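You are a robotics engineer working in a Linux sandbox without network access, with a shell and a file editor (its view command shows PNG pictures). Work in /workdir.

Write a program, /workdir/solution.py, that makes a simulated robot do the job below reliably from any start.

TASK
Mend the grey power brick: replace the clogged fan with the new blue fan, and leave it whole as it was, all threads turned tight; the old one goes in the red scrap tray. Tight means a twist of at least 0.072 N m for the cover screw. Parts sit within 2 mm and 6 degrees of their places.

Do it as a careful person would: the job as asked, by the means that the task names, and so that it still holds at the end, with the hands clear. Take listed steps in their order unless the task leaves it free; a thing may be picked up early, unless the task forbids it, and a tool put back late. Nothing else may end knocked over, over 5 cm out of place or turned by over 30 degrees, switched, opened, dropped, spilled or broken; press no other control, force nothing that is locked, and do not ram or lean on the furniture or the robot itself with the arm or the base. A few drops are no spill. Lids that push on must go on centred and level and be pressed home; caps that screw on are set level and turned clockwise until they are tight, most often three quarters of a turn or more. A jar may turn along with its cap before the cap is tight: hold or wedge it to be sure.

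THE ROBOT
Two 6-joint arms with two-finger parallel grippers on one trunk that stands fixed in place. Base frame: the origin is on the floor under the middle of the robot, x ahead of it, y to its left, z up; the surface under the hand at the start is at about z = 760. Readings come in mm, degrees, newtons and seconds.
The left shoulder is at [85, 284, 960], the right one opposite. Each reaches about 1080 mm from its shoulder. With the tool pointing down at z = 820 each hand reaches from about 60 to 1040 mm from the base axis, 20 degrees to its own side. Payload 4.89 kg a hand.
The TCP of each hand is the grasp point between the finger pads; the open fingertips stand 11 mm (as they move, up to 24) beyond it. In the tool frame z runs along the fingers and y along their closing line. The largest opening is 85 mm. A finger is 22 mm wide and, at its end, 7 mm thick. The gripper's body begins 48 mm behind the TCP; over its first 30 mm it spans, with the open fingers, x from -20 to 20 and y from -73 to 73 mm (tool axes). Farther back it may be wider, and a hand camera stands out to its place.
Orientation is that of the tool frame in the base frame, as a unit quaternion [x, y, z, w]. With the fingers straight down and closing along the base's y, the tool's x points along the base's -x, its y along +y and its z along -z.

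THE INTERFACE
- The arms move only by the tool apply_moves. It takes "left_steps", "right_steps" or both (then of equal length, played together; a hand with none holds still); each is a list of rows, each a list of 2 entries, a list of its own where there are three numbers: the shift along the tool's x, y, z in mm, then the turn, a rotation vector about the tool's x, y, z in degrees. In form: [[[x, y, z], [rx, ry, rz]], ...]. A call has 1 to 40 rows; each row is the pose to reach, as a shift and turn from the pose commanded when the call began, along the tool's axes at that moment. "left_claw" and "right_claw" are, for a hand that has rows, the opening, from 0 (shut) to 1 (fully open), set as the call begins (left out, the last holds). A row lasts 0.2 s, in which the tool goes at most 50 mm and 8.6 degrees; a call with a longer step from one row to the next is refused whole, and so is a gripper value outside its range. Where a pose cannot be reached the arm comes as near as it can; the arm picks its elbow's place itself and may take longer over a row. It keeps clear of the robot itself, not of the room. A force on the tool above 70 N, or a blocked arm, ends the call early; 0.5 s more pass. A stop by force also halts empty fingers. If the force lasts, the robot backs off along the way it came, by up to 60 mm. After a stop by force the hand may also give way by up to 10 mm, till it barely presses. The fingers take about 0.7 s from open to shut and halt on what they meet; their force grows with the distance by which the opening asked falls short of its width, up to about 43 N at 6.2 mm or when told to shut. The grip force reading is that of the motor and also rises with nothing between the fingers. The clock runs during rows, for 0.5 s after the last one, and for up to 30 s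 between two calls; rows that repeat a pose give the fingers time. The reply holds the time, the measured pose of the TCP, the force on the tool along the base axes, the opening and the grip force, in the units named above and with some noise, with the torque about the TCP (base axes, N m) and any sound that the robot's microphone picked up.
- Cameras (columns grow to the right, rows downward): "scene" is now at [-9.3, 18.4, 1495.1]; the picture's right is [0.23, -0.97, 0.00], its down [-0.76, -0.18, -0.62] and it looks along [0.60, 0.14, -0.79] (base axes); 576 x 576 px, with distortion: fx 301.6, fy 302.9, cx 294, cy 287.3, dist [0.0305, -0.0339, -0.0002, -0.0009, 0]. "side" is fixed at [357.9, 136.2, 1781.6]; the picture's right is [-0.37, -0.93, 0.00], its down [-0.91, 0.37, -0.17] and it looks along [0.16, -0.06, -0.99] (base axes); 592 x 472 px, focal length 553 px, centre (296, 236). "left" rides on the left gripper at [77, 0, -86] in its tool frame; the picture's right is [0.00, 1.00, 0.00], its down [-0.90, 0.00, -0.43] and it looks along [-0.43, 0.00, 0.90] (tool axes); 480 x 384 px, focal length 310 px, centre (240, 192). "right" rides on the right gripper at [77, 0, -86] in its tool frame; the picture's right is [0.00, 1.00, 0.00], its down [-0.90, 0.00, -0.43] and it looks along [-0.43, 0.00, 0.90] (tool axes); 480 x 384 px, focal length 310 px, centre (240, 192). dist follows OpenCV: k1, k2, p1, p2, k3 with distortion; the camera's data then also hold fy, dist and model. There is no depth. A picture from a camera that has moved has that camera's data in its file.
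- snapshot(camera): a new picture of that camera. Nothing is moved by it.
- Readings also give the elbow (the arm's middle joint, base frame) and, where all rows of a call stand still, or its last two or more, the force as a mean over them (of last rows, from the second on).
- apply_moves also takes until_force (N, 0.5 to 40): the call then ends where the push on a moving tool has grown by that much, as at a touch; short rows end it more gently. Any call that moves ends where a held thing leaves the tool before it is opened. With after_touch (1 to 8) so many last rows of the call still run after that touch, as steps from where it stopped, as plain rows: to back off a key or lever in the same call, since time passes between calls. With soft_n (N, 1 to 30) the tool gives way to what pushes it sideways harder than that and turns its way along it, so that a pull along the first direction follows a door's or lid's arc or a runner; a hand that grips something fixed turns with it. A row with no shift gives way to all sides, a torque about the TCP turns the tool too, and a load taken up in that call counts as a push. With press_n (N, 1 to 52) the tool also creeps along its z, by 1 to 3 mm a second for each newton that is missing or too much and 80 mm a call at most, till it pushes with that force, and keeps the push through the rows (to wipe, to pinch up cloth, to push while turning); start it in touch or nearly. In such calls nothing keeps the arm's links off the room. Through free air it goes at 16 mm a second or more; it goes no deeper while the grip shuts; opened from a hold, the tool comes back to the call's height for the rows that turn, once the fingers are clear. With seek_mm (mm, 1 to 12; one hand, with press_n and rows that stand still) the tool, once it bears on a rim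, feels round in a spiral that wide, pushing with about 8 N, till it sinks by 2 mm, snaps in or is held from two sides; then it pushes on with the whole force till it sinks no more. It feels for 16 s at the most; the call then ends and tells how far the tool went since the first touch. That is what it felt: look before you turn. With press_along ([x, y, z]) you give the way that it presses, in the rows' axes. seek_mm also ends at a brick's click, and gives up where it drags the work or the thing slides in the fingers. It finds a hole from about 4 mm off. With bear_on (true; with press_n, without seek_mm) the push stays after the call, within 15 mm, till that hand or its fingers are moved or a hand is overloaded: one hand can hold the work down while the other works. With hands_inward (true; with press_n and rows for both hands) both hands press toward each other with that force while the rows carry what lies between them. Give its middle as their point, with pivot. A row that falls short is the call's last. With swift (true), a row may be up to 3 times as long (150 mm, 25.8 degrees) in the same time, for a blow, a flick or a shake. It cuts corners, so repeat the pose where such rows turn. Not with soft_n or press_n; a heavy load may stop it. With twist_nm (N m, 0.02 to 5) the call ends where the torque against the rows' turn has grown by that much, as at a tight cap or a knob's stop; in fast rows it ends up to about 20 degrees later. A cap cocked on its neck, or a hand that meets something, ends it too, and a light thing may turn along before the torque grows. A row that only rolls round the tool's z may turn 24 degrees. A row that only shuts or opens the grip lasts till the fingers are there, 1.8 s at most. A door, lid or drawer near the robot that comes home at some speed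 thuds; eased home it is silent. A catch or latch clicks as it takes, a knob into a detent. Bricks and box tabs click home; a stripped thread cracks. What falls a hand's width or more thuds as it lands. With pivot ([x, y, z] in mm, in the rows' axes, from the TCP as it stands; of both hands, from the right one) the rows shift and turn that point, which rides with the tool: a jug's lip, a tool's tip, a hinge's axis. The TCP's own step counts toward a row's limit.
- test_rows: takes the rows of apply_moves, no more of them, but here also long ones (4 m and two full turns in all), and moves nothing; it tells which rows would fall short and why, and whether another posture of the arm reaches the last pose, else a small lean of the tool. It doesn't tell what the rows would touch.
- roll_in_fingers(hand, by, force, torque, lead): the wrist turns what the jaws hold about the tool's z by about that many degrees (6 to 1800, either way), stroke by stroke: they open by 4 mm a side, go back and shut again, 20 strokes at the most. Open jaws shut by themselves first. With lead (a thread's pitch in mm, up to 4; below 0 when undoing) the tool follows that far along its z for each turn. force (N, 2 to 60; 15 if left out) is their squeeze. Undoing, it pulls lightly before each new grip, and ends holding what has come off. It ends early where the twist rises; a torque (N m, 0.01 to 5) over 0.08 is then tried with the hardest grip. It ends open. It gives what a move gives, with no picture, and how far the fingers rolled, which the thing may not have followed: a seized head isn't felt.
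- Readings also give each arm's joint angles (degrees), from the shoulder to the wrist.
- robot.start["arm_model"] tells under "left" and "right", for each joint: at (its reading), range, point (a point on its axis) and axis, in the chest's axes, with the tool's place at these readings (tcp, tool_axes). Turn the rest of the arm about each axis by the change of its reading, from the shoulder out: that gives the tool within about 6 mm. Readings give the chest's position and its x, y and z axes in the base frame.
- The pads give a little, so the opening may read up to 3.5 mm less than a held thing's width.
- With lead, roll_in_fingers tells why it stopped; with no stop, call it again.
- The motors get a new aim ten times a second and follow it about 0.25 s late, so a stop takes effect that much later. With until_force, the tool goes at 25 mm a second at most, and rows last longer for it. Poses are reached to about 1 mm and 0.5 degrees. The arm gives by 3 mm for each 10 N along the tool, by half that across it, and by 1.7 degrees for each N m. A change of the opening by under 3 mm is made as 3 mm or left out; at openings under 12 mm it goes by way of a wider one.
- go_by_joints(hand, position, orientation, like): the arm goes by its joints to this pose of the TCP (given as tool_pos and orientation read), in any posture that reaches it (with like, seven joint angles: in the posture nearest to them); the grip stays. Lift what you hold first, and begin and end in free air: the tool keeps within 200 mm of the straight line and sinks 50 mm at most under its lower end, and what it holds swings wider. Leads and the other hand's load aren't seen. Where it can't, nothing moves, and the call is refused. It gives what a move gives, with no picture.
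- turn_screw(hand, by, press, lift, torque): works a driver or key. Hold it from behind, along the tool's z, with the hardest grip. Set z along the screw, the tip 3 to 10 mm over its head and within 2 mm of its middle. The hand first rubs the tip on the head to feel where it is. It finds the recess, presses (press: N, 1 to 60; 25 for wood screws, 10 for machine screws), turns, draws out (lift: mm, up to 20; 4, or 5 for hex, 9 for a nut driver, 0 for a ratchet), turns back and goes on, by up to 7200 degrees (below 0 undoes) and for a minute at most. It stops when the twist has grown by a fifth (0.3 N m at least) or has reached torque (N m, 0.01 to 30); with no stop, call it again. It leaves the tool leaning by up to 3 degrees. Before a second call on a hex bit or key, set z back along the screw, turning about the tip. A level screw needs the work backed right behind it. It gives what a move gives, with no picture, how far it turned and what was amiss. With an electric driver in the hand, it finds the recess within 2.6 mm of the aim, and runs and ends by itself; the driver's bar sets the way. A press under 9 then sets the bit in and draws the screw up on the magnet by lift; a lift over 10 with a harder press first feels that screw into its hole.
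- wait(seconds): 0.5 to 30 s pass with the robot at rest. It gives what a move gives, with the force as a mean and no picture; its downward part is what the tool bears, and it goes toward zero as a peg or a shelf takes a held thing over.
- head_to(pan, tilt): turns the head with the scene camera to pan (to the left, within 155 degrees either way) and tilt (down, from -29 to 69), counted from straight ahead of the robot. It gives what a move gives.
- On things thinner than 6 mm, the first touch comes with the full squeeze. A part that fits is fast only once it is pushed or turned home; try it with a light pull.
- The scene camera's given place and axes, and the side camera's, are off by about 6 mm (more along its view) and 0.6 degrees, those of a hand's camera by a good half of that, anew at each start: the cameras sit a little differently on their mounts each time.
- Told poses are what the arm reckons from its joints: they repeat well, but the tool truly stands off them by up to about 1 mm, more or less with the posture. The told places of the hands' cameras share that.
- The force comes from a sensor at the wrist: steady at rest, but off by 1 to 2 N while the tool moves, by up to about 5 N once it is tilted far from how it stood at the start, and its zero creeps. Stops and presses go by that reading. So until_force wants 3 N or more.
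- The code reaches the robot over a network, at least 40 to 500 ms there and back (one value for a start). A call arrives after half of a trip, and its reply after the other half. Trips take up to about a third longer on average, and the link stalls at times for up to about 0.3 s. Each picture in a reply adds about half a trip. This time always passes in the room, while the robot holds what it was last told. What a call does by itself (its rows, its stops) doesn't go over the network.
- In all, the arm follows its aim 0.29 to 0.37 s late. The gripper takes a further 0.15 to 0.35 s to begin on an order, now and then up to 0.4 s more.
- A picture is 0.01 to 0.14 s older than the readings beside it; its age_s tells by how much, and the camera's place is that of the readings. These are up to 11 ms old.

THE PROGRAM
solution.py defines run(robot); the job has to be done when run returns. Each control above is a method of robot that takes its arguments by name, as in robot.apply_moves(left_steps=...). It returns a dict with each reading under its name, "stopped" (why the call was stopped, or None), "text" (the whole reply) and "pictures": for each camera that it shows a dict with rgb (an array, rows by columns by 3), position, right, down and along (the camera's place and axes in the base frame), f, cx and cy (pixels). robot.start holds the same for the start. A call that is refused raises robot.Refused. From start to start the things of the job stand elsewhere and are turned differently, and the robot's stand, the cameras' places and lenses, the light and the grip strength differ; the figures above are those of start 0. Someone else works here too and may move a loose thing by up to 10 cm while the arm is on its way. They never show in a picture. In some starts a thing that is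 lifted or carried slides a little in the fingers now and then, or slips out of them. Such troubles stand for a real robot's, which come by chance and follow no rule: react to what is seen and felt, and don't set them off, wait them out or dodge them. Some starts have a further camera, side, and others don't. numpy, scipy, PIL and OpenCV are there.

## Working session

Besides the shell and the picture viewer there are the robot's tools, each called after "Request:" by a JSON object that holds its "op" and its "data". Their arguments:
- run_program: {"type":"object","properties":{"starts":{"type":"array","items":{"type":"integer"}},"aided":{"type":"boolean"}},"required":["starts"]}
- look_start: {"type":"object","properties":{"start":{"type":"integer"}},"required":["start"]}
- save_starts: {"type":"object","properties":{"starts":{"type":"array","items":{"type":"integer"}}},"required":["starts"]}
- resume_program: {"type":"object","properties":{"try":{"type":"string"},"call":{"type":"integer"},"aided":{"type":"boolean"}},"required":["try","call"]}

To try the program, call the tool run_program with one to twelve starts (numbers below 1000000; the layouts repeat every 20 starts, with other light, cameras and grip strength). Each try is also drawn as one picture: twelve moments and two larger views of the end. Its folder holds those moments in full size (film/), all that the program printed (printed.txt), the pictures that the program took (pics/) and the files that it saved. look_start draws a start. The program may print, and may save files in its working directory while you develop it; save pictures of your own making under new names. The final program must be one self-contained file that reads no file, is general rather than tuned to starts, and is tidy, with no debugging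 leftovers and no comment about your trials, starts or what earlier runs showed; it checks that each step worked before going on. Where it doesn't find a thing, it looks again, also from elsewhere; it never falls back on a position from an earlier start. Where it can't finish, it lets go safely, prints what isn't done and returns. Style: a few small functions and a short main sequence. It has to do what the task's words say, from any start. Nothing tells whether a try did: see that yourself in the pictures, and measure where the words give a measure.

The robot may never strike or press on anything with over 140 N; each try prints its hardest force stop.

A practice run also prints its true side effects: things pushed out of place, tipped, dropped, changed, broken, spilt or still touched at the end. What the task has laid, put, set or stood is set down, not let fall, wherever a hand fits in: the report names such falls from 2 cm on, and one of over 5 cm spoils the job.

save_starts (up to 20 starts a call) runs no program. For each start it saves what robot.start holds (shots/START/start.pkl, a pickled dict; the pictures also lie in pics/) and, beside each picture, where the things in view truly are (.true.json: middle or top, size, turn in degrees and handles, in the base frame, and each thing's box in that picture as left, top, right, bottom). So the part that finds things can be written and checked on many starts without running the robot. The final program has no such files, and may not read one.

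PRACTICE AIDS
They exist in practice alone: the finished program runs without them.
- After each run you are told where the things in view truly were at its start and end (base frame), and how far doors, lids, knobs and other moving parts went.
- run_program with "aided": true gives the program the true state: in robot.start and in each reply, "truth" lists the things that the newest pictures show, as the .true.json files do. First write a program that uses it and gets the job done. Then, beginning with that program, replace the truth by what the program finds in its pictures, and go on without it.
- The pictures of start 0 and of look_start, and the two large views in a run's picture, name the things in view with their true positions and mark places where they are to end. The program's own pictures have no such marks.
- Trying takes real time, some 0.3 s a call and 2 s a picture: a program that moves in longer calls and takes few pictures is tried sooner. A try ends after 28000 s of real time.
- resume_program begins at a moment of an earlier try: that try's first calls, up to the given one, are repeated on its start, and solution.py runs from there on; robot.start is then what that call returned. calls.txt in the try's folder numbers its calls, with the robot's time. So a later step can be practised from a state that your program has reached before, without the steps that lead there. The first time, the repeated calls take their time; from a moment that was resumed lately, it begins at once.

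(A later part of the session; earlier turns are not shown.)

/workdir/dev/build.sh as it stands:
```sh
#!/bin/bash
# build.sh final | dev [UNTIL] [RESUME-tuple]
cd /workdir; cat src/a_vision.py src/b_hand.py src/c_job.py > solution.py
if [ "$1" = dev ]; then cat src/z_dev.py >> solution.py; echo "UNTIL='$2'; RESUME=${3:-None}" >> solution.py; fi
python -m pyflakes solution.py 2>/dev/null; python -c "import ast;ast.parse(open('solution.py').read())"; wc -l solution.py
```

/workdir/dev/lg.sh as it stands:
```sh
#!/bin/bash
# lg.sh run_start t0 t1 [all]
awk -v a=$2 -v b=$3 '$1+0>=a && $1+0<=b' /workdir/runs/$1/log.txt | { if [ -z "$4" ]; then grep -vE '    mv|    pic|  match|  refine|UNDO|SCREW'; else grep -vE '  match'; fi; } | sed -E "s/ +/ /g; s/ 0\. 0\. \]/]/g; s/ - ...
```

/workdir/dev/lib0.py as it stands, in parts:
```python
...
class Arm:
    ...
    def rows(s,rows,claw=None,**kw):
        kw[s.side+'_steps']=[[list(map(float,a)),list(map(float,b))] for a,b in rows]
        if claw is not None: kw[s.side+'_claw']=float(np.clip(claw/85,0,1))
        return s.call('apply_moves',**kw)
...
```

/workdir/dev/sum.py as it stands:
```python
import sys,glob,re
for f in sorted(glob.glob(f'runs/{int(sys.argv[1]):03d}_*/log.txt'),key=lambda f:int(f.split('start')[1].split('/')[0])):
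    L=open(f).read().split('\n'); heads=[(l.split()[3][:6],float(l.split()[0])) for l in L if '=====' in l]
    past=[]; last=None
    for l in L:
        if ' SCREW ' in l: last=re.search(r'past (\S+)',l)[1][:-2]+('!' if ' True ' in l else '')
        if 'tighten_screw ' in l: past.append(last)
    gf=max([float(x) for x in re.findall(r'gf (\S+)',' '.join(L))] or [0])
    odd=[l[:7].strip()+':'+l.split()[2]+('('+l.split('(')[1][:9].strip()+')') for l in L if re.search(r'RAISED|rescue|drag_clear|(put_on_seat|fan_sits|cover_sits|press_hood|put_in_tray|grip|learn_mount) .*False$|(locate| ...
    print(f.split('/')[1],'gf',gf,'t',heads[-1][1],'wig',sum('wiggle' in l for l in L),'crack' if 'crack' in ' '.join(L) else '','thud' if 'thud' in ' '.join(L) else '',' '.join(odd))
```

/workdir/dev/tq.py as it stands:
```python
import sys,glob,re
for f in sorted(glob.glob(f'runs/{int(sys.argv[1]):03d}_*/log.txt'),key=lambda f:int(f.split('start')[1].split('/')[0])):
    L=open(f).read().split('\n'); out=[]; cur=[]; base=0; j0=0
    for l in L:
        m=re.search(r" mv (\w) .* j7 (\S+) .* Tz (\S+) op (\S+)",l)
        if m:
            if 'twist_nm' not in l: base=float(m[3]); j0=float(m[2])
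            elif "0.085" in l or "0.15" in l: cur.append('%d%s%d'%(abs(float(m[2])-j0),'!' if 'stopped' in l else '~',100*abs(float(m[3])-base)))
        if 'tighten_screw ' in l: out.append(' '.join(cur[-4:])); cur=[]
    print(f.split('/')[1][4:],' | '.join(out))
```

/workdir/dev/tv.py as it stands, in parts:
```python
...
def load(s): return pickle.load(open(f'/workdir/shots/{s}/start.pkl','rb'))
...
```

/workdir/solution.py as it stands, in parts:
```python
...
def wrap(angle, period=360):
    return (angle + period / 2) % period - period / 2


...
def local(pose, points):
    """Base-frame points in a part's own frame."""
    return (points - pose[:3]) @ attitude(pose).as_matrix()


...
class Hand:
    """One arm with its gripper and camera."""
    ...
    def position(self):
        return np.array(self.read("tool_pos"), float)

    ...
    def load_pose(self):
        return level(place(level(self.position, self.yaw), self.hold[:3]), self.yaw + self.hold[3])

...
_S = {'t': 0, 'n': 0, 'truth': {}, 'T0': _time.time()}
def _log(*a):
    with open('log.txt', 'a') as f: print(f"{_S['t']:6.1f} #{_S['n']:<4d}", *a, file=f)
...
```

Request:
{"op": "run_program", "data": {"starts": [1300,1321,1342,1363,1384,1405,1426,1447,1468,1489,1510,1531]}}

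```text
start 1300: the program ran to its end; ended at 950 s after 371 calls; force stops 0; side effects: none; picture: runs/063_start1300/film.png
truly, at the start (base frame, mm): grey power brick middle [759.0, 216.0, 777.0], turned -137.0 degrees; new blue fan middle [681.0, 106.0, 765.0], turned 23.0 degrees; brick cover middle [759.0, 216.0, 797.0], turned -137.0 degrees; cover screw middle [828.0, 253.0, 799.0], turned -137.0 degrees; cover screw middle [690.0, 178.0, 799.0], turned -137.0 degrees; cover screw middle [718.0, 149.0, 799.0], turned -137.0 degrees; scrap top [387.0, -52.0, 764.0], turned -138.0 degrees; cross screwdriver middle [563.0, 175.0, 775.0], turned -149.0 degrees; red scrap tray middle [387.0, -52.0, 771.0], turned -138.0 degrees; cleaning cloth middle [553.0, -272.0, 761.0], its own corners [[540.0, -159.0, 761.0], [442.0, -281.0, 761.0], [563.0, -382.0, 761.0], [661.0, -259.0, 761.0]], 100% lying open; laptop lid middle [878.0, -166.0, 881.0], turned to 108.1 degrees (shut 0.0, open 125.0); pen middle [647.0, -364.0, 765.0], turned -127.0 degrees
truly, at the end (base frame, mm): grey power brick middle [760.0, 213.0, 777.0], turned -137.0 degrees; new blue fan middle [735.0, 189.0, 795.0], turned -137.0 degrees; brick cover middle [760.0, 213.0, 797.0], turned -137.0 degrees; cover screw middle [802.0, 279.0, 799.0], turned 73.0 degrees; cover screw middle [830.0, 250.0, 799.0], turned 64.0 degrees; cover screw middle [691.0, 176.0, 799.0], turned 46.0 degrees; cover screw middle [718.0, 147.0, 799.0], turned 52.0 degrees; clogged fan middle [386.0, -54.0, 769.0], turned 131.0 degrees; scrap top [387.0, -52.0, 764.0], turned -138.0 degrees; parts dish middle [902.0, 173.0, 770.0], turned -135.0 degrees; cross screwdriver middle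 [563.0, 175.0, 775.0], turned -149.0 degrees; laptop middle [885.0, -21.0, 768.0], turned 177.0 degrees; base cover middle [1147.0, 241.0, 800.0], turned -138.0 degrees; kitchen scale tare button middle [438.0, -756.0, 719.0], slid to -0.0 (shut 0.0, open 2.0); power brick middle [1143.0, 237.0, 780.0], turned -138.0 degrees; yellow cloth middle [1014.0, 523.0, 774.0], its own corners [[1071.0, 565.0, 761.0], [989.0, 553.0, 761.0], [920.0, 435.0, 761.0], [1122.0, 513.0, 761.0]], 26% lying open
truly, parts that move: laptop lid turns from 0 (shut) to 125 (open) degrees: 108.1 at the start, 108.1 to 108.1 on the way, 108.1 at the end; kitchen scale tare button slides from 0 (shut) to 2 (open) mm: -0 at the start, -0 to -0 on the way, -0 at the end; blower rotor turns from 0 (shut) to 360 (open) degrees: -0 at the start, -0 to -0 on the way, -0 at the end; laptop power button slides from 0 (shut) to 2 (open) mm: -0 at the start, -0 to -0 on the way, -0 at the end
done 946.3 real 1682

start 1321: the program ran to its end; ended at 856 s after 361 calls; force stops 0; side effects: none; picture: runs/063_start1321/film.png
truly, at the start (base frame, mm): grey power brick middle [602.0, -95.0, 777.0], turned -134.0 degrees; new blue fan middle [758.0, 174.0, 765.0], turned -151.0 degrees; brick cover middle [602.0, -95.0, 797.0], turned -134.0 degrees; cover screw middle [640.0, -26.0, 799.0], turned -134.0 degrees; cover screw middle [668.0, -53.0, 799.0], turned -134.0 degrees; cover screw middle [535.0, -136.0, 799.0], turned -134.0 degrees; cover screw middle [564.0, -163.0, 799.0], turned -134.0 degrees; scrap top [452.0, -90.0, 764.0], turned -112.0 degrees; cross screwdriver middle [574.0, 77.0, 775.0], turned -133.0 degrees; cleaning cloth middle [623.0, -343.0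, 761.0], its own corners [[611.0, -229.0, 761.0], [513.0, -352.0, 761.0], [633.0, -453.0, 761.0], [732.0, -330.0, 761.0]], 100% lying open; pen middle [718.0, -435.0, 765.0], turned -127.0 degrees; stapler arm middle [819.0, -454.0, 801.0], turned to -0.0 degrees (shut 0.0, open 9.0); stapler middle [820.0, -453.0, 776.0], turned -123.0 degrees; parts dish middle [972.0, 103.0, 770.0], turned -135.0 degrees; laptop lid middle [948.0, -237.0, 881.0], turned to 108.1 degrees (shut 0.0, open 125.0); laptop power button middle [796.0, -161.0, 769.0], slid to -0.0 (shut 0.0, open 2.0)
truly, at the end (base frame, mm): grey power brick middle [607.0, -99.0, 777.0], turned -134.0 degrees; new blue fan middle [583.0, -124.0, 795.0], turned -134.0 degrees; brick cover middle [607.0, -99.0, 797.0], turned -134.0 degrees; cover screw middle [645.0, -30.0, 799.0], turned 73.0 degrees; cover screw middle [674.0, -57.0, 799.0], turned 66.0 degrees; cover screw middle [540.0, -140.0, 799.0], turned 67.0 degrees; cover screw middle [569.0, -167.0, 799.0], turned 62.0 degrees; clogged fan middle [450.0, -89.0, 769.0], turned 158.0 degrees; scrap top [452.0, -90.0, 764.0], turned -112.0 degrees; laptop power button middle [796.0, -161.0, 769.0], slid to -0.0 (shut 0.0, open 2.0); cross screwdriver middle [574.0, 77.0, 775.0], turned -133.0 degrees; red scrap tray middle [452.0, -90.0, 771.0], turned -112.0 degrees; laptop lid middle [948.0, -237.0, 881.0], turned to 108.1 degrees (shut 0.0, open 125.0); laptop middle [956.0, -92.0, 768.0], turned 177.0 degrees; cleaning cloth middle [623.0, -343.0, 761.0], its own corners [[611.0, -229.0, 761.0], [513.0, -352.0, 761.0], [633.0, -453.0, 761.0], [732.0, -330.0, 761.0]], 100% lying open; parts dish middle [972.0, 103.0, 770.0], turned -135.0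 degrees
truly, parts that move: stapler arm turns from 0 (shut) to 9 (open) degrees: -0 at the start, -0 to -0 on the way, -0 at the end; laptop lid turns from 0 (shut) to 125 (open) degrees: 108.1 at the start, 108.1 to 108.1 on the way, 108.1 at the end; laptop power button slides from 0 (shut) to 2 (open) mm: -0 at the start, -0 to -0 on the way, -0 at the end
done 852.7 real 1419

start 1342: the program ran to its end; ended at 1106 s after 424 calls; force stops 0; side effects: none; picture: runs/063_start1342/film.png
truly, at the start (base frame, mm): grey power brick middle [867.0, 87.0, 777.0], turned -92.0 degrees; new blue fan middle [773.0, -10.0, 765.0], turned -68.0 degrees; brick cover middle [867.0, 87.0, 797.0], turned -92.0 degrees; cover screw middle [884.0, 11.0, 799.0], turned -92.0 degrees; scrap top [772.0, -166.0, 764.0], turned -103.0 degrees; cross screwdriver middle [761.0, 152.0, 775.0], turned -79.0 degrees; parts dish middle [1015.0, 360.0, 770.0], turned -90.0 degrees; red scrap tray middle [772.0, -166.0, 771.0], turned -103.0 degrees
truly, at the end (base frame, mm): grey power brick middle [867.0, 88.0, 777.0], turned -92.0 degrees; new blue fan middle [866.0, 53.0, 795.0], turned -92.0 degrees; brick cover middle [867.0, 88.0, 797.0], turned -92.0 degrees; cover screw middle [850.0, 164.0, 799.0], turned 120.0 degrees; cover screw middle [890.0, 163.0, 799.0], turned 107.0 degrees; cover screw middle [844.0, 12.0, 799.0], turned 107.0 degrees; cover screw middle [884.0, 11.0, 799.0], turned 111.0 degrees; clogged fan middle [768.0, -166.0, 769.0], turned 168.0 degrees; scrap top [772.0, -166.0, 764.0], turned -103.0 degrees; cross screwdriver middle [761.0, 152.0, 775.0], turned -79.0 degrees; laptop power button middle [1077.0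, 49.0, 769.0], slid to -0.0 (shut 0.0, open 2.0); red scrap tray middle [772.0, -166.0, 771.0], turned -103.0 degrees; parts dish middle [1015.0, 360.0, 770.0], turned -90.0 degrees; laptop middle [1141.0, 211.0, 768.0], turned -138.0 degrees; laptop lid middle [1238.0, 103.0, 881.0], turned to 108.1 degrees (shut 0.0, open 125.0)
truly, parts that move: laptop lid turns from 0 (shut) to 125 (open) degrees: 108.1 at the start, 108.1 to 108.1 on the way, 108.1 at the end; laptop power button slides from 0 (shut) to 2 (open) mm: -0 at the start, -0 to -0 on the way, -0 at the end
done 1101.5 real 1818

start 1363: the program ran to its end; ended at 884 s after 365 calls; force stops 0; side effects: none; picture: runs/063_start1363/film.png
truly, at the start (base frame, mm): grey power brick middle [711.0, 136.0, 777.0], turned -106.0 degrees; new blue fan middle [575.0, -18.0, 765.0], turned -77.0 degrees; brick cover middle [711.0, 136.0, 797.0], turned -106.0 degrees; cover screw middle [714.0, 215.0, 799.0], turned -106.0 degrees; cover screw middle [752.0, 203.0, 799.0], turned -106.0 degrees; cover screw middle [671.0, 69.0, 799.0], turned -106.0 degrees; cover screw middle [709.0, 57.0, 799.0], turned -106.0 degrees; scrap top [406.0, -106.0, 764.0], turned 129.0 degrees; laptop power button middle [726.0, -161.0, 769.0], slid to -0.0 (shut 0.0, open 2.0); laptop lid middle [878.0, -237.0, 881.0], turned to 108.1 degrees (shut 0.0, open 125.0); red scrap tray middle [406.0, -106.0, 771.0], turned 129.0 degrees; cleaning cloth middle [553.0, -343.0, 761.0], its own corners [[540.0, -229.0, 761.0], [442.0, -352.0, 761.0], [563.0, -452.0, 761.0], [661.0, -330.0, 761.0]], 100% lying open; cross screwdriver middle [518.0, 129.0, 775.0], turned -135.0 degrees; laptop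 middle [885.0, -92.0, 768.0], turned 177.0 degrees; pen middle [647.0, -435.0, 765.0], turned -127.0 degrees; yellow cloth middle [1014.0, 452.0, 774.0], its own corners [[1071.0, 494.0, 761.0], [989.0, 482.0, 761.0], [920.0, 364.0, 761.0], [1122.0, 442.0, 761.0]], 26% lying open
truly, at the end (base frame, mm): grey power brick middle [707.0, 132.0, 777.0], turned -107.0 degrees; new blue fan middle [697.0, 99.0, 795.0], turned -107.0 degrees; brick cover middle [707.0, 133.0, 797.0], turned -107.0 degrees; cover screw middle [711.0, 211.0, 799.0], turned 94.0 degrees; cover screw middle [749.0, 199.0, 799.0], turned 90.0 degrees; cover screw middle [665.0, 66.0, 799.0], turned 91.0 degrees; cover screw middle [703.0, 54.0, 799.0], turned 81.0 degrees; clogged fan middle [404.0, -105.0, 769.0], turned -141.0 degrees; scrap top [406.0, -106.0, 764.0], turned 129.0 degrees; parts dish middle [902.0, 103.0, 770.0], turned -135.0 degrees; cross screwdriver middle [518.0, 129.0, 775.0], turned -135.0 degrees; laptop middle [885.0, -92.0, 768.0], turned 177.0 degrees
truly, parts that move: laptop power button slides from 0 (shut) to 2 (open) mm: -0 at the start, -0 to -0 on the way, -0 at the end; laptop lid turns from 0 (shut) to 125 (open) degrees: 108.1 at the start, 108.1 to 108.1 on the way, 108.1 at the end; blower rotor turns from 0 (shut) to 360 (open) degrees: -0 at the start, -0 to -0 on the way, -0 at the end; stapler arm turns from 0 (shut) to 9 (open) degrees: -0 at the start, -0 to -0 on the way, -0 at the end
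done 880.5 real 1560

start 1384: the program ran to its end; ended at 1062 s after 436 calls; force stops 0; side effects: none; picture: runs/063_start1384/film.png
truly, at the start (base frame, mm): grey power brick middle [865.0, 138.0, 777.0], turned -101.0 degrees; new blue fan middle [851.0, -44.0, 765.0], turned 31.0 degrees; brick cover middle [865.0, 138.0, 797.0], turned -101.0 degrees; cover screw middle [860.0, 216.0, 799.0], turned -101.0 degrees; cover screw middle [899.0, 209.0, 799.0], turned -101.0 degrees; cover screw middle [832.0, 67.0, 799.0], turned -101.0 degrees; cover screw middle [871.0, 60.0, 799.0], turned -101.0 degrees; scrap top [793.0, -221.0, 764.0], turned -70.0 degrees; red scrap tray middle [793.0, -221.0, 771.0], turned -70.0 degrees; cross screwdriver middle [733.0, -28.0, 775.0], turned -96.0 degrees
truly, at the end (base frame, mm): grey power brick middle [869.0, 143.0, 777.0], turned -101.0 degrees; new blue fan middle [863.0, 109.0, 795.0], turned -101.0 degrees; brick cover middle [869.0, 143.0, 797.0], turned -101.0 degrees; cover screw middle [864.0, 221.0, 799.0], turned 101.0 degrees; cover screw middle [904.0, 214.0, 799.0], turned 90.0 degrees; cover screw middle [835.0, 72.0, 799.0], turned 96.0 degrees; cover screw middle [874.0, 64.0, 799.0], turned 98.0 degrees; clogged fan middle [793.0, -219.0, 769.0], turned -157.0 degrees; scrap top [793.0, -221.0, 764.0], turned -70.0 degrees; parts dish middle [1015.0, 260.0, 770.0], turned -90.0 degrees; cross screwdriver middle [733.0, -28.0, 775.0], turned -96.0 degrees; laptop middle [1141.0, 111.0, 768.0], turned -138.0 degrees; base cover middle [1141.0, 481.0, 800.0], turned -94.0 degrees; laptop lid middle [1238.0, 3.0, 881.0], turned to 108.1 degrees (shut 0.0, open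 125.0)
truly, parts that move: laptop lid turns from 0 (shut) to 125 (open) degrees: 108.1 at the start, 108.1 to 108.1 on the way, 108.1 at the end; laptop power button slides from 0 (shut) to 2 (open) mm: -0 at the start, -0 to -0 on the way, -0 at the end; blower rotor turns from 0 (shut) to 360 (open) degrees: -0 at the start, -0 to -0 on the way, -0 at the end
done 1058.9 real 1744

start 1405: the program ran to its end; ended at 1017 s after 381 calls; force stops 0; side effects: none; picture: runs/063_start1405/film.png
truly, at the start (base frame, mm): grey power brick middle [689.0, 75.0, 777.0], turned -146.0 degrees; new blue fan middle [450.0, 20.0, 765.0], turned -134.0 degrees; brick cover middle [689.0, 75.0, 797.0], turned -146.0 degrees; cover screw middle [741.0, 134.0, 799.0], turned -146.0 degrees; cover screw middle [763.0, 101.0, 799.0], turned -146.0 degrees; scrap top [395.0, -113.0, 764.0], turned -110.0 degrees; laptop lid middle [878.0, -237.0, 881.0], turned to 108.1 degrees (shut 0.0, open 125.0); laptop power button middle [725.0, -161.0, 769.0], slid to -0.0 (shut 0.0, open 2.0); stapler arm middle [749.0, -454.0, 801.0], turned to -0.0 degrees (shut 0.0, open 9.0); cleaning cloth middle [552.0, -343.0, 761.0], its own corners [[540.0, -229.0, 761.0], [442.0, -352.0, 761.0], [563.0, -453.0, 761.0], [661.0, -330.0, 761.0]], 100% lying open; pen middle [647.0, -435.0, 765.0], turned -127.0 degrees; stapler middle [750.0, -453.0, 776.0], turned -123.0 degrees; laptop middle [885.0, -92.0, 768.0], turned 177.0 degrees; cross screwdriver middle [576.0, 91.0, 775.0], turned -138.0 degrees; red scrap tray middle [395.0, -113.0, 771.0], turned -110.0 degrees
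truly, at the end (base frame, mm): grey power brick middle [692.0, 77.0, 777.0], turned -148.0 degrees; new blue fan middle [663.0, 58.0, 795.0], turned -148.0 degrees; brick cover middle [692.0, 76.0, 797.0], turned -148.0 degrees; cover screw middle [746.0, 134.0, 799.0], turned 64.0 degrees; cover screw middle [767.0, 100.0, 799.0], turned 56.0 degrees; cover screw middle [617.0, 53.0, 799.0], turned 76.0 degrees; cover screw middle [639.0, 19.0, 799.0], turned 40.0 degrees; clogged fan middle [395.0, -114.0, 769.0], turned 158.0 degrees; scrap top [395.0, -113.0, 764.0], turned -110.0 degrees; parts dish middle [902.0, 103.0, 770.0], turned -135.0 degrees; cross screwdriver middle [576.0, 91.0, 775.0], turned -138.0 degrees; laptop middle [885.0, -92.0, 768.0], turned 177.0 degrees; laptop power button middle [725.0, -161.0, 769.0], slid to -0.0 (shut 0.0, open 2.0); laptop lid middle [878.0, -237.0, 881.0], turned to 108.1 degrees (shut 0.0, open 125.0); kitchen scale tare button middle [438.0, -827.0, 719.0], slid to -0.0 (shut 0.0, open 2.0)
truly, parts that move: laptop lid turns from 0 (shut) to 125 (open) degrees: 108.1 at the start, 108.1 to 108.1 on the way, 108.1 at the end; laptop power button slides from 0 (shut) to 2 (open) mm: -0 at the start, -0 to -0 on the way, -0 at the end; stapler arm turns from 0 (shut) to 9 (open) degrees: -0 at the start, -0 to -0 on the way, -0 at the end; blower rotor turns from 0 (shut) to 360 (open) degrees: -0 at the start, -0 to -0 on the way, -0 at the end; kitchen scale tare button slides from 0 (shut) to 2 (open) mm: -0 at the start, -0 to -0 on the way, -0 at the end
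done 1012.9 real 1681

start 1426: the program ran to its end; ended at 872 s after 363 calls; force stops 0; side effects: none; picture: runs/063_start1426/film.png
truly, at the start (base frame, mm): grey power brick middle [766.0, 213.0, 777.0], turned -135.0 degrees; new blue fan middle [562.0, 24.0, 765.0], turned 148.0 degrees; brick cover middle [766.0, 213.0, 797.0], turned -135.0 degrees; cover screw middle [806.0, 281.0, 799.0], turned -135.0 degrees; cover screw middle [834.0, 253.0, 799.0], turned -135.0 degrees; cover screw middle [698.0, 174.0, 799.0], turned -135.0 degrees; cover screw middle [726.0, 146.0, 799.0], turned -135.0 degrees; scrap top [444.0, -111.0, 764.0], turned -101.0 degrees; red scrap tray middle [444.0, -111.0, 771.0], turned -101.0 degrees; cleaning cloth middle [588.0, -308.0, 761.0], its own corners [[576.0, -194.0, 761.0], [477.0, -317.0, 761.0], [598.0, -417.0, 761.0], [697.0, -294.0, 761.0]], 100% lying open; laptop power button middle [761.0, -126.0, 769.0], slid to -0.0 (shut 0.0, open 2.0); cross screwdriver middle [593.0, 150.0, 775.0], turned -138.0 degrees; pen middle [682.0, -399.0, 765.0], turned -127.0 degrees; laptop lid middle [913.0, -202.0, 881.0], turned to 108.1 degrees (shut 0.0, open 125.0); stapler arm middle [784.0, -418.0, 801.0], turned to -0.0 degrees (shut 0.0, open 9.0); stapler middle [785.0, -417.0, 776.0], turned -123.0 degrees
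truly, at the end (base frame, mm): grey power brick middle [768.0, 215.0, 777.0], turned -137.0 degrees; new blue fan middle [742.0, 191.0, 795.0], turned -137.0 degrees; brick cover middle [768.0, 215.0, 797.0], turned -137.0 degrees; cover screw middle [809.0, 281.0, 799.0], turned 73.0 degrees; cover screw middle [837.0, 252.0, 799.0], turned 71.0 degrees; cover screw middle [698.0, 177.0, 799.0], turned 15.0 degrees; cover screw middle [726.0, 148.0, 799.0], turned 38.0 degrees; clogged fan middle [441.0, -112.0, 769.0], turned 169.0 degrees; scrap top [444.0, -111.0, 764.0], turned -101.0 degrees; parts dish middle [937.0, 138.0, 770.0], turned -135.0 degrees; cross screwdriver middle [593.0, 150.0, 775.0], turned -138.0 degrees; yellow cloth middle [1049.0, 488.0, 774.0], its own corners [[1107.0, 529.0, 761.0], [1024.0, 518.0, 761.0], [955.0, 399.0, 761.0], [1157.0, 477.0, 761.0]], 26% lying open; laptop middle [921.0, -56.0, 768.0], turned 177.0 degrees; base cover middle [1183.0, 206.0, 800.0], turned -138.0 degrees; kitchen scale tare button middle [473.0, -791.0, 719.0], slid to -0.0 (shut 0.0, open 2.0); power brick middle [1178.0, 202.0, 780.0], turned -138.0 degrees
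truly, parts that move: laptop power button slides from 0 (shut) to 2 (open) mm: -0 at the start, -0 to -0 on the way, -0 at the end; laptop lid turns from 0 (shut) to 125 (open) degrees: 108.1 at the start, 108.1 to 108.1 on the way, 108.1 at the end; stapler arm turns from 0 (shut) to 9 (open) degrees: -0 at the start, -0 to -0 on the way, -0 at the end; kitchen scale tare button slides from 0 (shut) to 2 (open) mm: -0 at the start, -0 to -0 on the way, -0 at the end; blower rotor turns from 0 (shut) to 360 (open) degrees: -0 at the start, -0 to -0 on the way, -0 at the end
done 868.9 real 1580

start 1447: the program ran to its end; ended at 895 s after 374 calls; force stops 0; side effects: none; picture: runs/063_start1447/film.png
truly, at the start (base frame, mm): grey power brick middle [705.0, 126.0, 777.0], turned -130.0 degrees; new blue fan middle [582.0, -4.0, 765.0], turned -5.0 degrees; brick cover middle [705.0, 126.0, 797.0], turned -130.0 degrees; cover screw middle [739.0, 197.0, 799.0], turned -130.0 degrees; cover screw middle [770.0, 172.0, 799.0], turned -130.0 degrees; cover screw middle [641.0, 81.0, 799.0], turned -130.0 degrees; cover screw middle [672.0, 55.0, 799.0], turned -130.0 degrees; scrap top [349.0, -82.0, 764.0], turned -137.0 degrees; laptop power button middle [726.0, -161.0, 769.0], slid to -0.0 (shut 0.0, open 2.0); red scrap tray middle [349.0, -82.0, 771.0], turned -137.0 degrees; cleaning cloth middle [553.0, -343.0, 761.0], its own corners [[540.0, -229.0, 761.0], [442.0, -352.0, 761.0], [563.0, -452.0, 761.0], [661.0, -330.0, 761.0]], 100% lying open; cross screwdriver middle [577.0, 140.0, 775.0], turned -145.0 degrees; laptop lid middle [878.0, -237.0, 881.0], turned to 108.1 degrees (shut 0.0, open 125.0); laptop middle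 [885.0, -92.0, 768.0], turned 177.0 degrees; pen middle [647.0, -435.0, 765.0], turned -127.0 degrees
truly, at the end (base frame, mm): grey power brick middle [709.0, 125.0, 777.0], turned -132.0 degrees; new blue fan middle [686.0, 98.0, 795.0], turned -131.0 degrees; brick cover middle [709.0, 125.0, 797.0], turned -132.0 degrees; cover screw middle [745.0, 195.0, 799.0], turned 54.0 degrees; cover screw middle [775.0, 168.0, 799.0], turned 69.0 degrees; cover screw middle [644.0, 81.0, 799.0], turned 69.0 degrees; cover screw middle [674.0, 55.0, 799.0], turned 57.0 degrees; clogged fan middle [350.0, -83.0, 769.0], turned 137.0 degrees; scrap top [349.0, -82.0, 764.0], turned -137.0 degrees; parts dish middle [902.0, 103.0, 770.0], turned -135.0 degrees; cross screwdriver middle [577.0, 140.0, 775.0], turned -145.0 degrees; laptop middle [885.0, -92.0, 768.0], turned 177.0 degrees; laptop power button middle [726.0, -161.0, 769.0], slid to -0.0 (shut 0.0, open 2.0); kitchen scale tare button middle [438.0, -827.0, 719.0], slid to -0.0 (shut 0.0, open 2.0); base cover middle [1147.0, 170.0, 800.0], turned -138.0 degrees
truly, parts that move: laptop power button slides from 0 (shut) to 2 (open) mm: -0 at the start, -0 to -0 on the way, -0 at the end; laptop lid turns from 0 (shut) to 125 (open) degrees: 108.1 at the start, 108.1 to 108.1 on the way, 108.1 at the end; kitchen scale tare button slides from 0 (shut) to 2 (open) mm: -0 at the start, -0 to -0 on the way, -0 at the end; blower rotor turns from 0 (shut) to 360 (open) degrees: -0 at the start, -0 to -0 on the way, -0 at the end
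done 891.3 real 1546

start 1468: the program ran to its end; ended at 822 s after 361 calls; force stops 0; side effects: none; picture: runs/063_start1468/film.png
truly, at the start (base frame, mm): grey power brick middle [697.0, 204.0, 777.0], turned -155.0 degrees; new blue fan middle [558.0, 110.0, 765.0], turned -110.0 degrees; brick cover middle [697.0, 204.0, 797.0], turned -155.0 degrees; cover screw middle [757.0, 254.0, 799.0], turned -155.0 degrees; cover screw middle [774.0, 218.0, 799.0], turned -155.0 degrees; cover screw middle [620.0, 189.0, 799.0], turned -155.0 degrees; cover screw middle [637.0, 153.0, 799.0], turned -155.0 degrees; scrap top [459.0, 33.0, 764.0], turned -36.0 degrees; red scrap tray middle [459.0, 33.0, 771.0], turned -36.0 degrees; cleaning cloth middle [588.0, -237.0, 761.0], its own corners [[576.0, -123.0, 761.0], [477.0, -246.0, 761.0], [598.0, -347.0, 761.0], [697.0, -224.0, 761.0]], 100% lying open; laptop power button middle [761.0, -55.0, 769.0], slid to -0.0 (shut 0.0, open 2.0); cross screwdriver middle [548.0, 196.0, 775.0], turned -132.0 degrees; laptop lid middle [913.0, -131.0, 881.0], turned to 108.1 degrees (shut 0.0, open 125.0); pen middle [682.0, -329.0, 765.0], turned -127.0 degrees; stapler arm middle [784.0, -348.0, 801.0], turned to -0.0 degrees (shut 0.0, open 9.0); laptop middle [920.0, 14.0, 768.0], turned 177.0 degrees
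truly, at the end (base frame, mm): grey power brick middle [698.0, 204.0, 777.0], turned -155.0 degrees; new blue fan middle [666.0, 189.0, 795.0], turned -156.0 degrees; brick cover middle [698.0, 204.0, 797.0], turned -155.0 degrees; cover screw middle [758.0, 254.0, 799.0], turned 53.0 degrees; cover screw middle [775.0, 217.0, 799.0], turned 50.0 degrees; cover screw middle [620.0, 190.0, 799.0], turned 54.0 degrees; cover screw middle [637.0, 154.0, 799.0], turned 2.0 degrees; clogged fan middle [459.0, 30.0, 769.0], turned -126.0 degrees; scrap top [459.0, 33.0, 764.0], turned -36.0 degrees; cross screwdriver middle [548.0, 196.0, 775.0], turned -132.0 degrees; parts dish middle [937.0, 209.0, 770.0], turned -135.0 degrees; laptop middle [920.0, 14.0, 768.0], turned 177.0 degrees; laptop lid middle [913.0, -131.0, 881.0], turned to 108.1 degrees (shut 0.0, open 125.0); red scrap tray middle [459.0, 33.0, 771.0], turned -36.0 degrees; kitchen scale tare button middle [473.0, -721.0, 719.0], slid to -0.0 (shut 0.0, open 2.0)
truly, parts that move: laptop power button slides from 0 (shut) to 2 (open) mm: -0 at the start, -0 to -0 on the way, -0 at the end; laptop lid turns from 0 (shut) to 125 (open) degrees: 108.1 at the start, 108.1 to 108.1 on the way, 108.1 at the end; stapler arm turns from 0 (shut) to 9 (open) degrees: -0 at the start, -0 to -0 on the way, -0 at the end; kitchen scale tare button slides from 0 (shut) to 2 (open) mm: -0 at the start, -0 to -0 on the way, -0 at the end
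done 818.9 real 1377

start 1489: the program ran to its end; ended at 928 s after 395 calls; force stops 0; side effects: none; picture: runs/063_start1489/film.png
truly, at the start (base frame, mm): grey power brick middle [634.0, 10.0, 777.0], turned -141.0 degrees; new blue fan middle [456.0, -28.0, 765.0], turned -103.0 degrees; brick cover middle [634.0, 10.0, 797.0], turned -141.0 degrees; cover screw middle [681.0, 73.0, 799.0], turned -141.0 degrees; cover screw middle [706.0, 42.0, 799.0], turned -141.0 degrees; cover screw middle [562.0, -22.0, 799.0], turned -141.0 degrees; cover screw middle [587.0, -54.0, 799.0], turned -141.0 degrees; scrap top [404.0, -150.0, 764.0], turned -101.0 degrees; cleaning cloth middle [552.0, -343.0, 761.0], its own corners [[540.0, -229.0, 761.0], [442.0, -352.0, 761.0], [563.0, -453.0, 761.0], [661.0, -330.0, 761.0]], 100% lying open; cross screwdriver middle [593.0, 139.0, 775.0], turned -104.0 degrees; red scrap tray middle [404.0, -150.0, 771.0], turned -101.0 degrees; pen middle [647.0, -435.0, 765.0], turned -127.0 degrees; laptop lid middle [878.0, -237.0, 881.0], turned to 108.1 degrees (shut 0.0, open 125.0); stapler arm middle [749.0, -454.0, 801.0], turned to -0.0 degrees (shut 0.0, open 9.0); stapler middle [750.0, -453.0, 776.0], turned -123.0 degrees
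truly, at the end (base frame, mm): grey power brick middle [637.0, 7.0, 777.0], turned -142.0 degrees; new blue fan middle [610.0, -15.0, 795.0], turned -141.0 degrees; brick cover middle [637.0, 7.0, 797.0], turned -142.0 degrees; cover screw middle [685.0, 70.0, 799.0], turned 42.0 degrees; cover screw middle [709.0, 39.0, 799.0], turned 68.0 degrees; cover screw middle [565.0, -24.0, 799.0], turned 57.0 degrees; cover screw middle [590.0, -56.0, 799.0], turned 140.0 degrees; clogged fan middle [403.0, -153.0, 769.0], turned 170.0 degrees; scrap top [404.0, -150.0, 764.0], turned -101.0 degrees; cross screwdriver middle [593.0, 139.0, 775.0], turned -104.0 degrees; laptop power button middle [725.0, -161.0, 769.0], slid to -0.0 (shut 0.0, open 2.0); parts dish middle [902.0, 103.0, 770.0], turned -135.0 degrees; laptop middle [885.0, -92.0, 768.0], turned 177.0 degrees; laptop lid middle [878.0, -237.0, 881.0], turned to 108.1 degrees (shut 0.0, open 125.0); kitchen scale tare button middle [438.0, -827.0, 719.0], slid to -0.0 (shut 0.0, open 2.0)
truly, parts that move: laptop lid turns from 0 (shut) to 125 (open) degrees: 108.1 at the start, 108.1 to 108.1 on the way, 108.1 at the end; stapler arm turns from 0 (shut) to 9 (open) degrees: -0 at the start, -0 to -0 on the way, -0 at the end; laptop power button slides from 0 (shut) to 2 (open) mm: -0 at the start, -0 to -0 on the way, -0 at the end; blower rotor turns from 0 (shut) to 360 (open) degrees: -0 at the start, -0 to -0 on the way, -0 at the end; kitchen scale tare button slides from 0 (shut) to 2 (open) mm: -0 at the start, -0 to -0 on the way, -0 at the end
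done 924.9 real 1565

start 1510: the program ran to its end; ended at 862 s after 369 calls; force stops 0; side effects: none; picture: runs/063_start1510/film.png
truly, at the start (base frame, mm): grey power brick middle [669.0, 67.0, 777.0], turned -150.0 degrees; new blue fan middle [777.0, 273.0, 765.0], turned -29.0 degrees; brick cover middle [669.0, 67.0, 797.0], turned -150.0 degrees; cover screw middle [725.0, 123.0, 799.0], turned -150.0 degrees; cover screw middle [745.0, 88.0, 799.0], turned -150.0 degrees; cover screw middle [593.0, 47.0, 799.0], turned -150.0 degrees; cover screw middle [614.0, 12.0, 799.0], turned -150.0 degrees; scrap top [399.0, -59.0, 764.0], turned -104.0 degrees; cross screwdriver middle [543.0, 88.0, 775.0], turned -139.0 degrees; cleaning cloth middle [588.0, -308.0, 761.0], its own corners [[576.0, -194.0, 761.0], [477.0, -317.0, 761.0], [598.0, -417.0, 761.0], [697.0, -294.0, 761.0]], 100% lying open; red scrap tray middle [399.0, -59.0, 771.0], turned -104.0 degrees; pen middle [682.0, -400.0, 765.0], turned -127.0 degrees; laptop lid middle [913.0, -202.0, 881.0], turned to 108.1 degrees (shut 0.0, open 125.0)
truly, at the end (base frame, mm): grey power brick middle [667.0, 61.0, 777.0], turned -150.0 degrees; new blue fan middle [636.0, 44.0, 795.0], turned -150.0 degrees; brick cover middle [667.0, 61.0, 797.0], turned -150.0 degrees; cover screw middle [723.0, 116.0, 799.0], turned 59.0 degrees; cover screw middle [743.0, 82.0, 799.0], turned 50.0 degrees; cover screw middle [591.0, 41.0, 799.0], turned 41.0 degrees; cover screw middle [611.0, 6.0, 799.0], turned 39.0 degrees; clogged fan middle [398.0, -62.0, 769.0], turned 169.0 degrees; scrap top [399.0, -59.0, 764.0], turned -104.0 degrees; cross screwdriver middle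 [543.0, 88.0, 775.0], turned -139.0 degrees; parts dish middle [937.0, 138.0, 770.0], turned -135.0 degrees; laptop power button middle [761.0, -126.0, 769.0], slid to -0.0 (shut 0.0, open 2.0); laptop middle [920.0, -57.0, 768.0], turned 177.0 degrees; laptop lid middle [913.0, -202.0, 881.0], turned to 108.1 degrees (shut 0.0, open 125.0); kitchen scale tare button middle [473.0, -791.0, 719.0], slid to -0.0 (shut 0.0, open 2.0)
truly, parts that move: laptop lid turns from 0 (shut) to 125 (open) degrees: 108.1 at the start, 108.1 to 108.1 on the way, 108.1 at the end; laptop power button slides from 0 (shut) to 2 (open) mm: -0 at the start, -0 to -0 on the way, -0 at the end; stapler arm turns from 0 (shut) to 9 (open) degrees: -0 at the start, -0 to -0 on the way, -0 at the end; kitchen scale tare button slides from 0 (shut) to 2 (open) mm: -0 at the start, -0 to -0 on the way, -0 at the end
done 858.9 real 1522

start 1531: the program ran to its end; ended at 956 s after 365 calls; force stops 0; side effects: none; picture: runs/063_start1531/film.png
truly, at the start (base frame, mm): grey power brick middle [786.0, 51.0, 777.0], turned -145.0 degrees; new blue fan middle [643.0, -73.0, 765.0], turned -79.0 degrees; brick cover middle [786.0, 51.0, 797.0], turned -145.0 degrees; cover screw middle [837.0, 111.0, 799.0], turned -145.0 degrees; cover screw middle [860.0, 78.0, 799.0], turned -145.0 degrees; cover screw middle [712.0, 24.0, 799.0], turned -145.0 degrees; cover screw middle [735.0, -8.0, 799.0], turned -145.0 degrees; scrap top [523.0, -166.0, 764.0], turned -169.0 degrees; red scrap tray middle [523.0, -166.0, 771.0], turned -169.0 degrees; cross screwdriver middle [596.0, 59.0, 775.0], turned -127.0 degrees; cleaning cloth middle [623.0, -414.0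, 761.0], its own corners [[611.0, -300.0, 761.0], [513.0, -423.0, 761.0], [633.0, -523.0, 761.0], [732.0, -401.0, 761.0]], 100% lying open; laptop power button middle [796.0, -232.0, 769.0], slid to -0.0 (shut 0.0, open 2.0)
truly, at the end (base frame, mm): grey power brick middle [786.0, 47.0, 777.0], turned -146.0 degrees; new blue fan middle [757.0, 28.0, 795.0], turned -147.0 degrees; brick cover middle [786.0, 47.0, 797.0], turned -147.0 degrees; cover screw middle [838.0, 106.0, 799.0], turned 51.0 degrees; cover screw middle [860.0, 73.0, 799.0], turned 43.0 degrees; cover screw middle [711.0, 22.0, 799.0], turned 36.0 degrees; cover screw middle [733.0, -11.0, 799.0], turned 38.0 degrees; clogged fan middle [522.0, -164.0, 769.0], turned 101.0 degrees; scrap top [523.0, -166.0, 764.0], turned -169.0 degrees; parts dish middle [972.0, 32.0, 770.0], turned -135.0 degrees; cross screwdriver middle [596.0, 59.0, 775.0], turned -127.0 degrees; laptop middle [956.0, -163.0, 768.0], turned 177.0 degrees; laptop lid middle [948.0, -308.0, 881.0], turned to 108.1 degrees (shut 0.0, open 125.0)
truly, parts that move: laptop power button slides from 0 (shut) to 2 (open) mm: -0 at the start, -0 to -0 on the way, -0 at the end; laptop lid turns from 0 (shut) to 125 (open) degrees: 108.1 at the start, 108.1 to 108.1 on the way, 108.1 at the end; stapler arm turns from 0 (shut) to 9 (open) degrees: -0 at the start, -0 to -0 on the way, -0 at the end; blower rotor turns from 0 (shut) to 360 (open) degrees: -0 at the start, -0 to -0 on the way, -0 at the end
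done 952.0 real 1704
```

```bash
cd /workdir; python dev/sum.py 63 | cut -c1-260; python dev/tq.py 63
```

```text
063_start1300 gf 33.5 t 949.9 wig 0   
063_start1321 gf 44.5 t 856.0 wig 0   
063_start1342 gf 32.4 t 1105.6 wig 1   
063_start1363 gf 31.4 t 883.5 wig 1   
063_start1384 gf 35.7 t 1062.3 wig 3   
063_start1405 gf 41.6 t 1016.6 wig 0   473.6:put_on_seat(left)  ->)
063_start1426 gf 32.8 t 871.8 wig 0   
063_start1447 gf 37.9 t 894.6 wig 1   
063_start1468 gf 43.6 t 822.0 wig 0   
063_start1489 gf 39.4 t 928.0 wig 4   483.2:put_on_seat(left)  ->)
063_start1510 gf 32.5 t 861.9 wig 2   
063_start1531 gf 41.3 t 955.8 wig 0   
start1300 6!6 44~6 44~12 45~6 | 16!1 44~3 45~5 45~7 | 13!5 44~8 44~6 45~3 | 3!2 44~7 44~5 43!1
start1321 21!8 44~9 5!1 | 5!3 9!3 | 2!2 35!4 | 5!4 14!5
start1342 7!5 44~4 44~7 44~5 | 8!2 44~5 45~6 45~7 | 3!0 44~9 44~5 44~5 | 15!5 44~5 44~3 44~6
start1363 0!3 44~8 45~9 44~6 | 0!3 45~5 44~6 44~3 | 19!4 44~4 44~6 45~4 | 2!1 44~6 45~4 45~7
start1384 12!3 44~3 45~4 45~4 | 22!3 45~5 45~4 44~6 | 15!1 45~4 45~6 45~5 | 4!4 44~8 44~5 45~6
start1405 25~5 2!1 44~6 44!2 | 14!4 44~2 44~4 45~5 | 1!3 44~6 44~4 44~7 | 20!5 44~4 45~6 44~7
start1426 19!5 44~5 44~0 44~3 | 14!1 44~0 44~4 34!0 | 9!2 45~4 44~5 44~4 | 18!0 44~1 44~6 45~3
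start1447 9!2 44~4 45~1 44~3 | 4!4 44~4 44~5 45~8 | 3!0 44~4 45~5 45~1 | 17!5 45~1 44~4 44~3
start1468 10!4 11!4 | 7!8 45~7 5!5 | 1!7 44~7 44~4 2!8 | 7!2 8!6
start1489 2!5 44~5 44~5 44~3 | 3!1 44~7 44~6 45~2 | 2!1 44~4 44~4 44~3 | 6!6 45~5 22!2
start1510 3!4 44~4 44~7 44~6 | 15!1 45~5 37!0 | 3!3 45~6 44~6 44~8 | 4!3 44~5 44~11 44~8
start1531 3!3 44~6 44~8 44~7 | 1!4 44~10 45~9 44~6 | 9!4 44~8 44~5 45~7 | 14!4 44~6 44~7 44~10
```

```bash
cd /workdir && for f in runs/0{27,29,31,38,45,50,51,58,59,60,61,62,63}_*/log.txt; do grep -H -E "RAISED Slipped" $f | head -4 | awk -F'[: ]+' '{print}' | sed -E "s/ +/ /g; s/runs\///; s/\/log.txt//; s/RAISED Slipped\(array//" | awk '{k=$1 $2; if (k!=p) print; p=k}' | cut -c1-170; done; echo; W=150 dev/lg.sh 063_start1405 455 480 | grep -E "measure_load|feel_down|put_on|wiggle"; W=150 dev/lg.sh 063_start1489 450 490 | grep -E "measure_load|feel_down|put_on|wiggle"
```

```text
029_start0: 275.5 #120 set_load (left [725.58 322.97 781.12 223.31 0. 0. ]) ([725.3 , 323.1 , 838.4 , 223.42, 0. , 0. ]))
031_start17: 449.2 #233 carry (left [761.47 226.68 780.62 271.49 0. 0. ]) ([781.8 , 212.32, 829.19, 271.56, 0. , 0. ]))
038_start9: 327.8 #141 carry (left [738.4 186.19 780.42 219.23 0. 0. ]) ([718.35, 152.85, 828.45, 219.54, 0. , 0. ]))
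038_start9: 594.0 #274 pick_up (cover left [634.17 9.31 807.42 219.15 0. 0. ]) ([ 650.59, -178.38, 804.37, 279.38, 0. , 0. ]))
045_start18: 361.6 #176 carry (left [ 528.89 -101.74 774.42 56.57 0. 0. ]) ([569.27, -62.78, 816.37, 81.86, 0. , 0. ]))
045_start21: 425.7 #219 carry (left [ 577.53 -122.8 799.82 228.04 0. 0. ]) ([612.94, -63.54, 815.7 , 224.48, 0. , 0. ]))
050_start10: 572.9 #304 carry (left [693.41 182.27 780.92 301.09 0. 0. ]) ([681.81, 160.64, 828.25, 307.13, 0. , 0. ]))
058_start1: 317.4 #159 take_out (cover) ([600.81, -96.22, 819.02, 227.22, 0. , 0. ]))
060_start104: 701.9 #314 pick_up (cover left [865.6 135.46 807.92 259.38 0. 0. ]) ([773.43, 198.07, 800.62, 259.23, 0. , 0. ]))
060_start115: 547.5 #257 pick_up (cover left [622.59 99.94 808.02 219.5 0. 0. ]) ([679.67, -59.46, 804.02, 279.67, 0. , 0. ]))
061_start212: 289.0 #139 take_out (cover) ([781.83, 150.08, 816.92, 219.45, 0. , 0. ]))
061_start222: 669.6 #317 pick_up (cover left [853.64 101.53 808.02 268.99 0. 0. ]) ([859.41, 280.23, 804.82, 328.43, 0. , 0. ]))

 473.6 #196 put_on_seat (left) -> False
 459.4 #226 measure_load (left) -> [ 654.71 -119.61 817.31 220.19 0.05 -1.13]
 462.3 #229 measure_load (left) -> None
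 466.4 #232 feel_down (left 818.90) -> 4.60
 470.4 #233 wiggle (left 0.17 0.70) -> None
 474.4 #234 wiggle (left 0.30 1.20) -> None
 478.3 #235 wiggle (left 0.42 1.70) -> None
 482.3 #236 wiggle (left 0.25 1.00) -> None
 483.2 #237 put_on_seat (left) -> False
 489.8 #240 feel_down (left 782.80) {beyond: 15} -> 0.70grep: runs/027_*/log.txt: No such file or directory
```

```bash
cd /workdir && cat > dev/exp11.py <<'E'
ARMED = set(); _send = Hand.send; _transfer = transfer
def _send2(self, rows, goal, opening=None, **options):
    rng = _S.setdefault('rng', np.random.default_rng(int(abs(self.position[0] * 10))))
    if self.load and self.load.name in ARMED and opening is None and not (set(options) - {'swift'}) and len(rows) > 2 and rng.random() < 0.5:
        k = rng.integers(1, len(rows) + 1); z = [[[0, 0, 0], [0, 0, 0]]]; model = self.load
        self.reply = self.robot.apply_moves(**{f'{self.side}_steps': np.array(rows[:k], float).tolist()}, **options)
        pose = self.load_pose(); job = _S['job']
        self.reply = self.robot.apply_moves(**{f'{self.side}_steps': z * 3, f'{self.side}_claw': (model.size[1] + 6) / 85})
        self.aim = self.position; ARMED.clear()
        _log('FORCED', model.name, 'at', local(job.brick, pose[:3]).round(), round(wrap(pose[3] - job.brick[3])))
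        try: return _send(self, [np.zeros((2, 3))], self.aim, 0)
        finally:
            if self.load: _log('FORCED still held')
    return _send(self, rows, goal, opening, **options)
Hand.send = _send2
def transfer(job, model, target=None):
    _S['job'] = job; ARMED.clear(); ARMED.add(model.name); t = _S['t']
    _transfer(job, model, target); ARMED.clear()
    _log('TRANSFERRED', model.name, round(_S['t'] - t))
E
dev/build.sh dev tighten_screws; echo "EXP='/workdir/dev/exp11.py'" >> solution.py
```

```text
1239 solution.py
```

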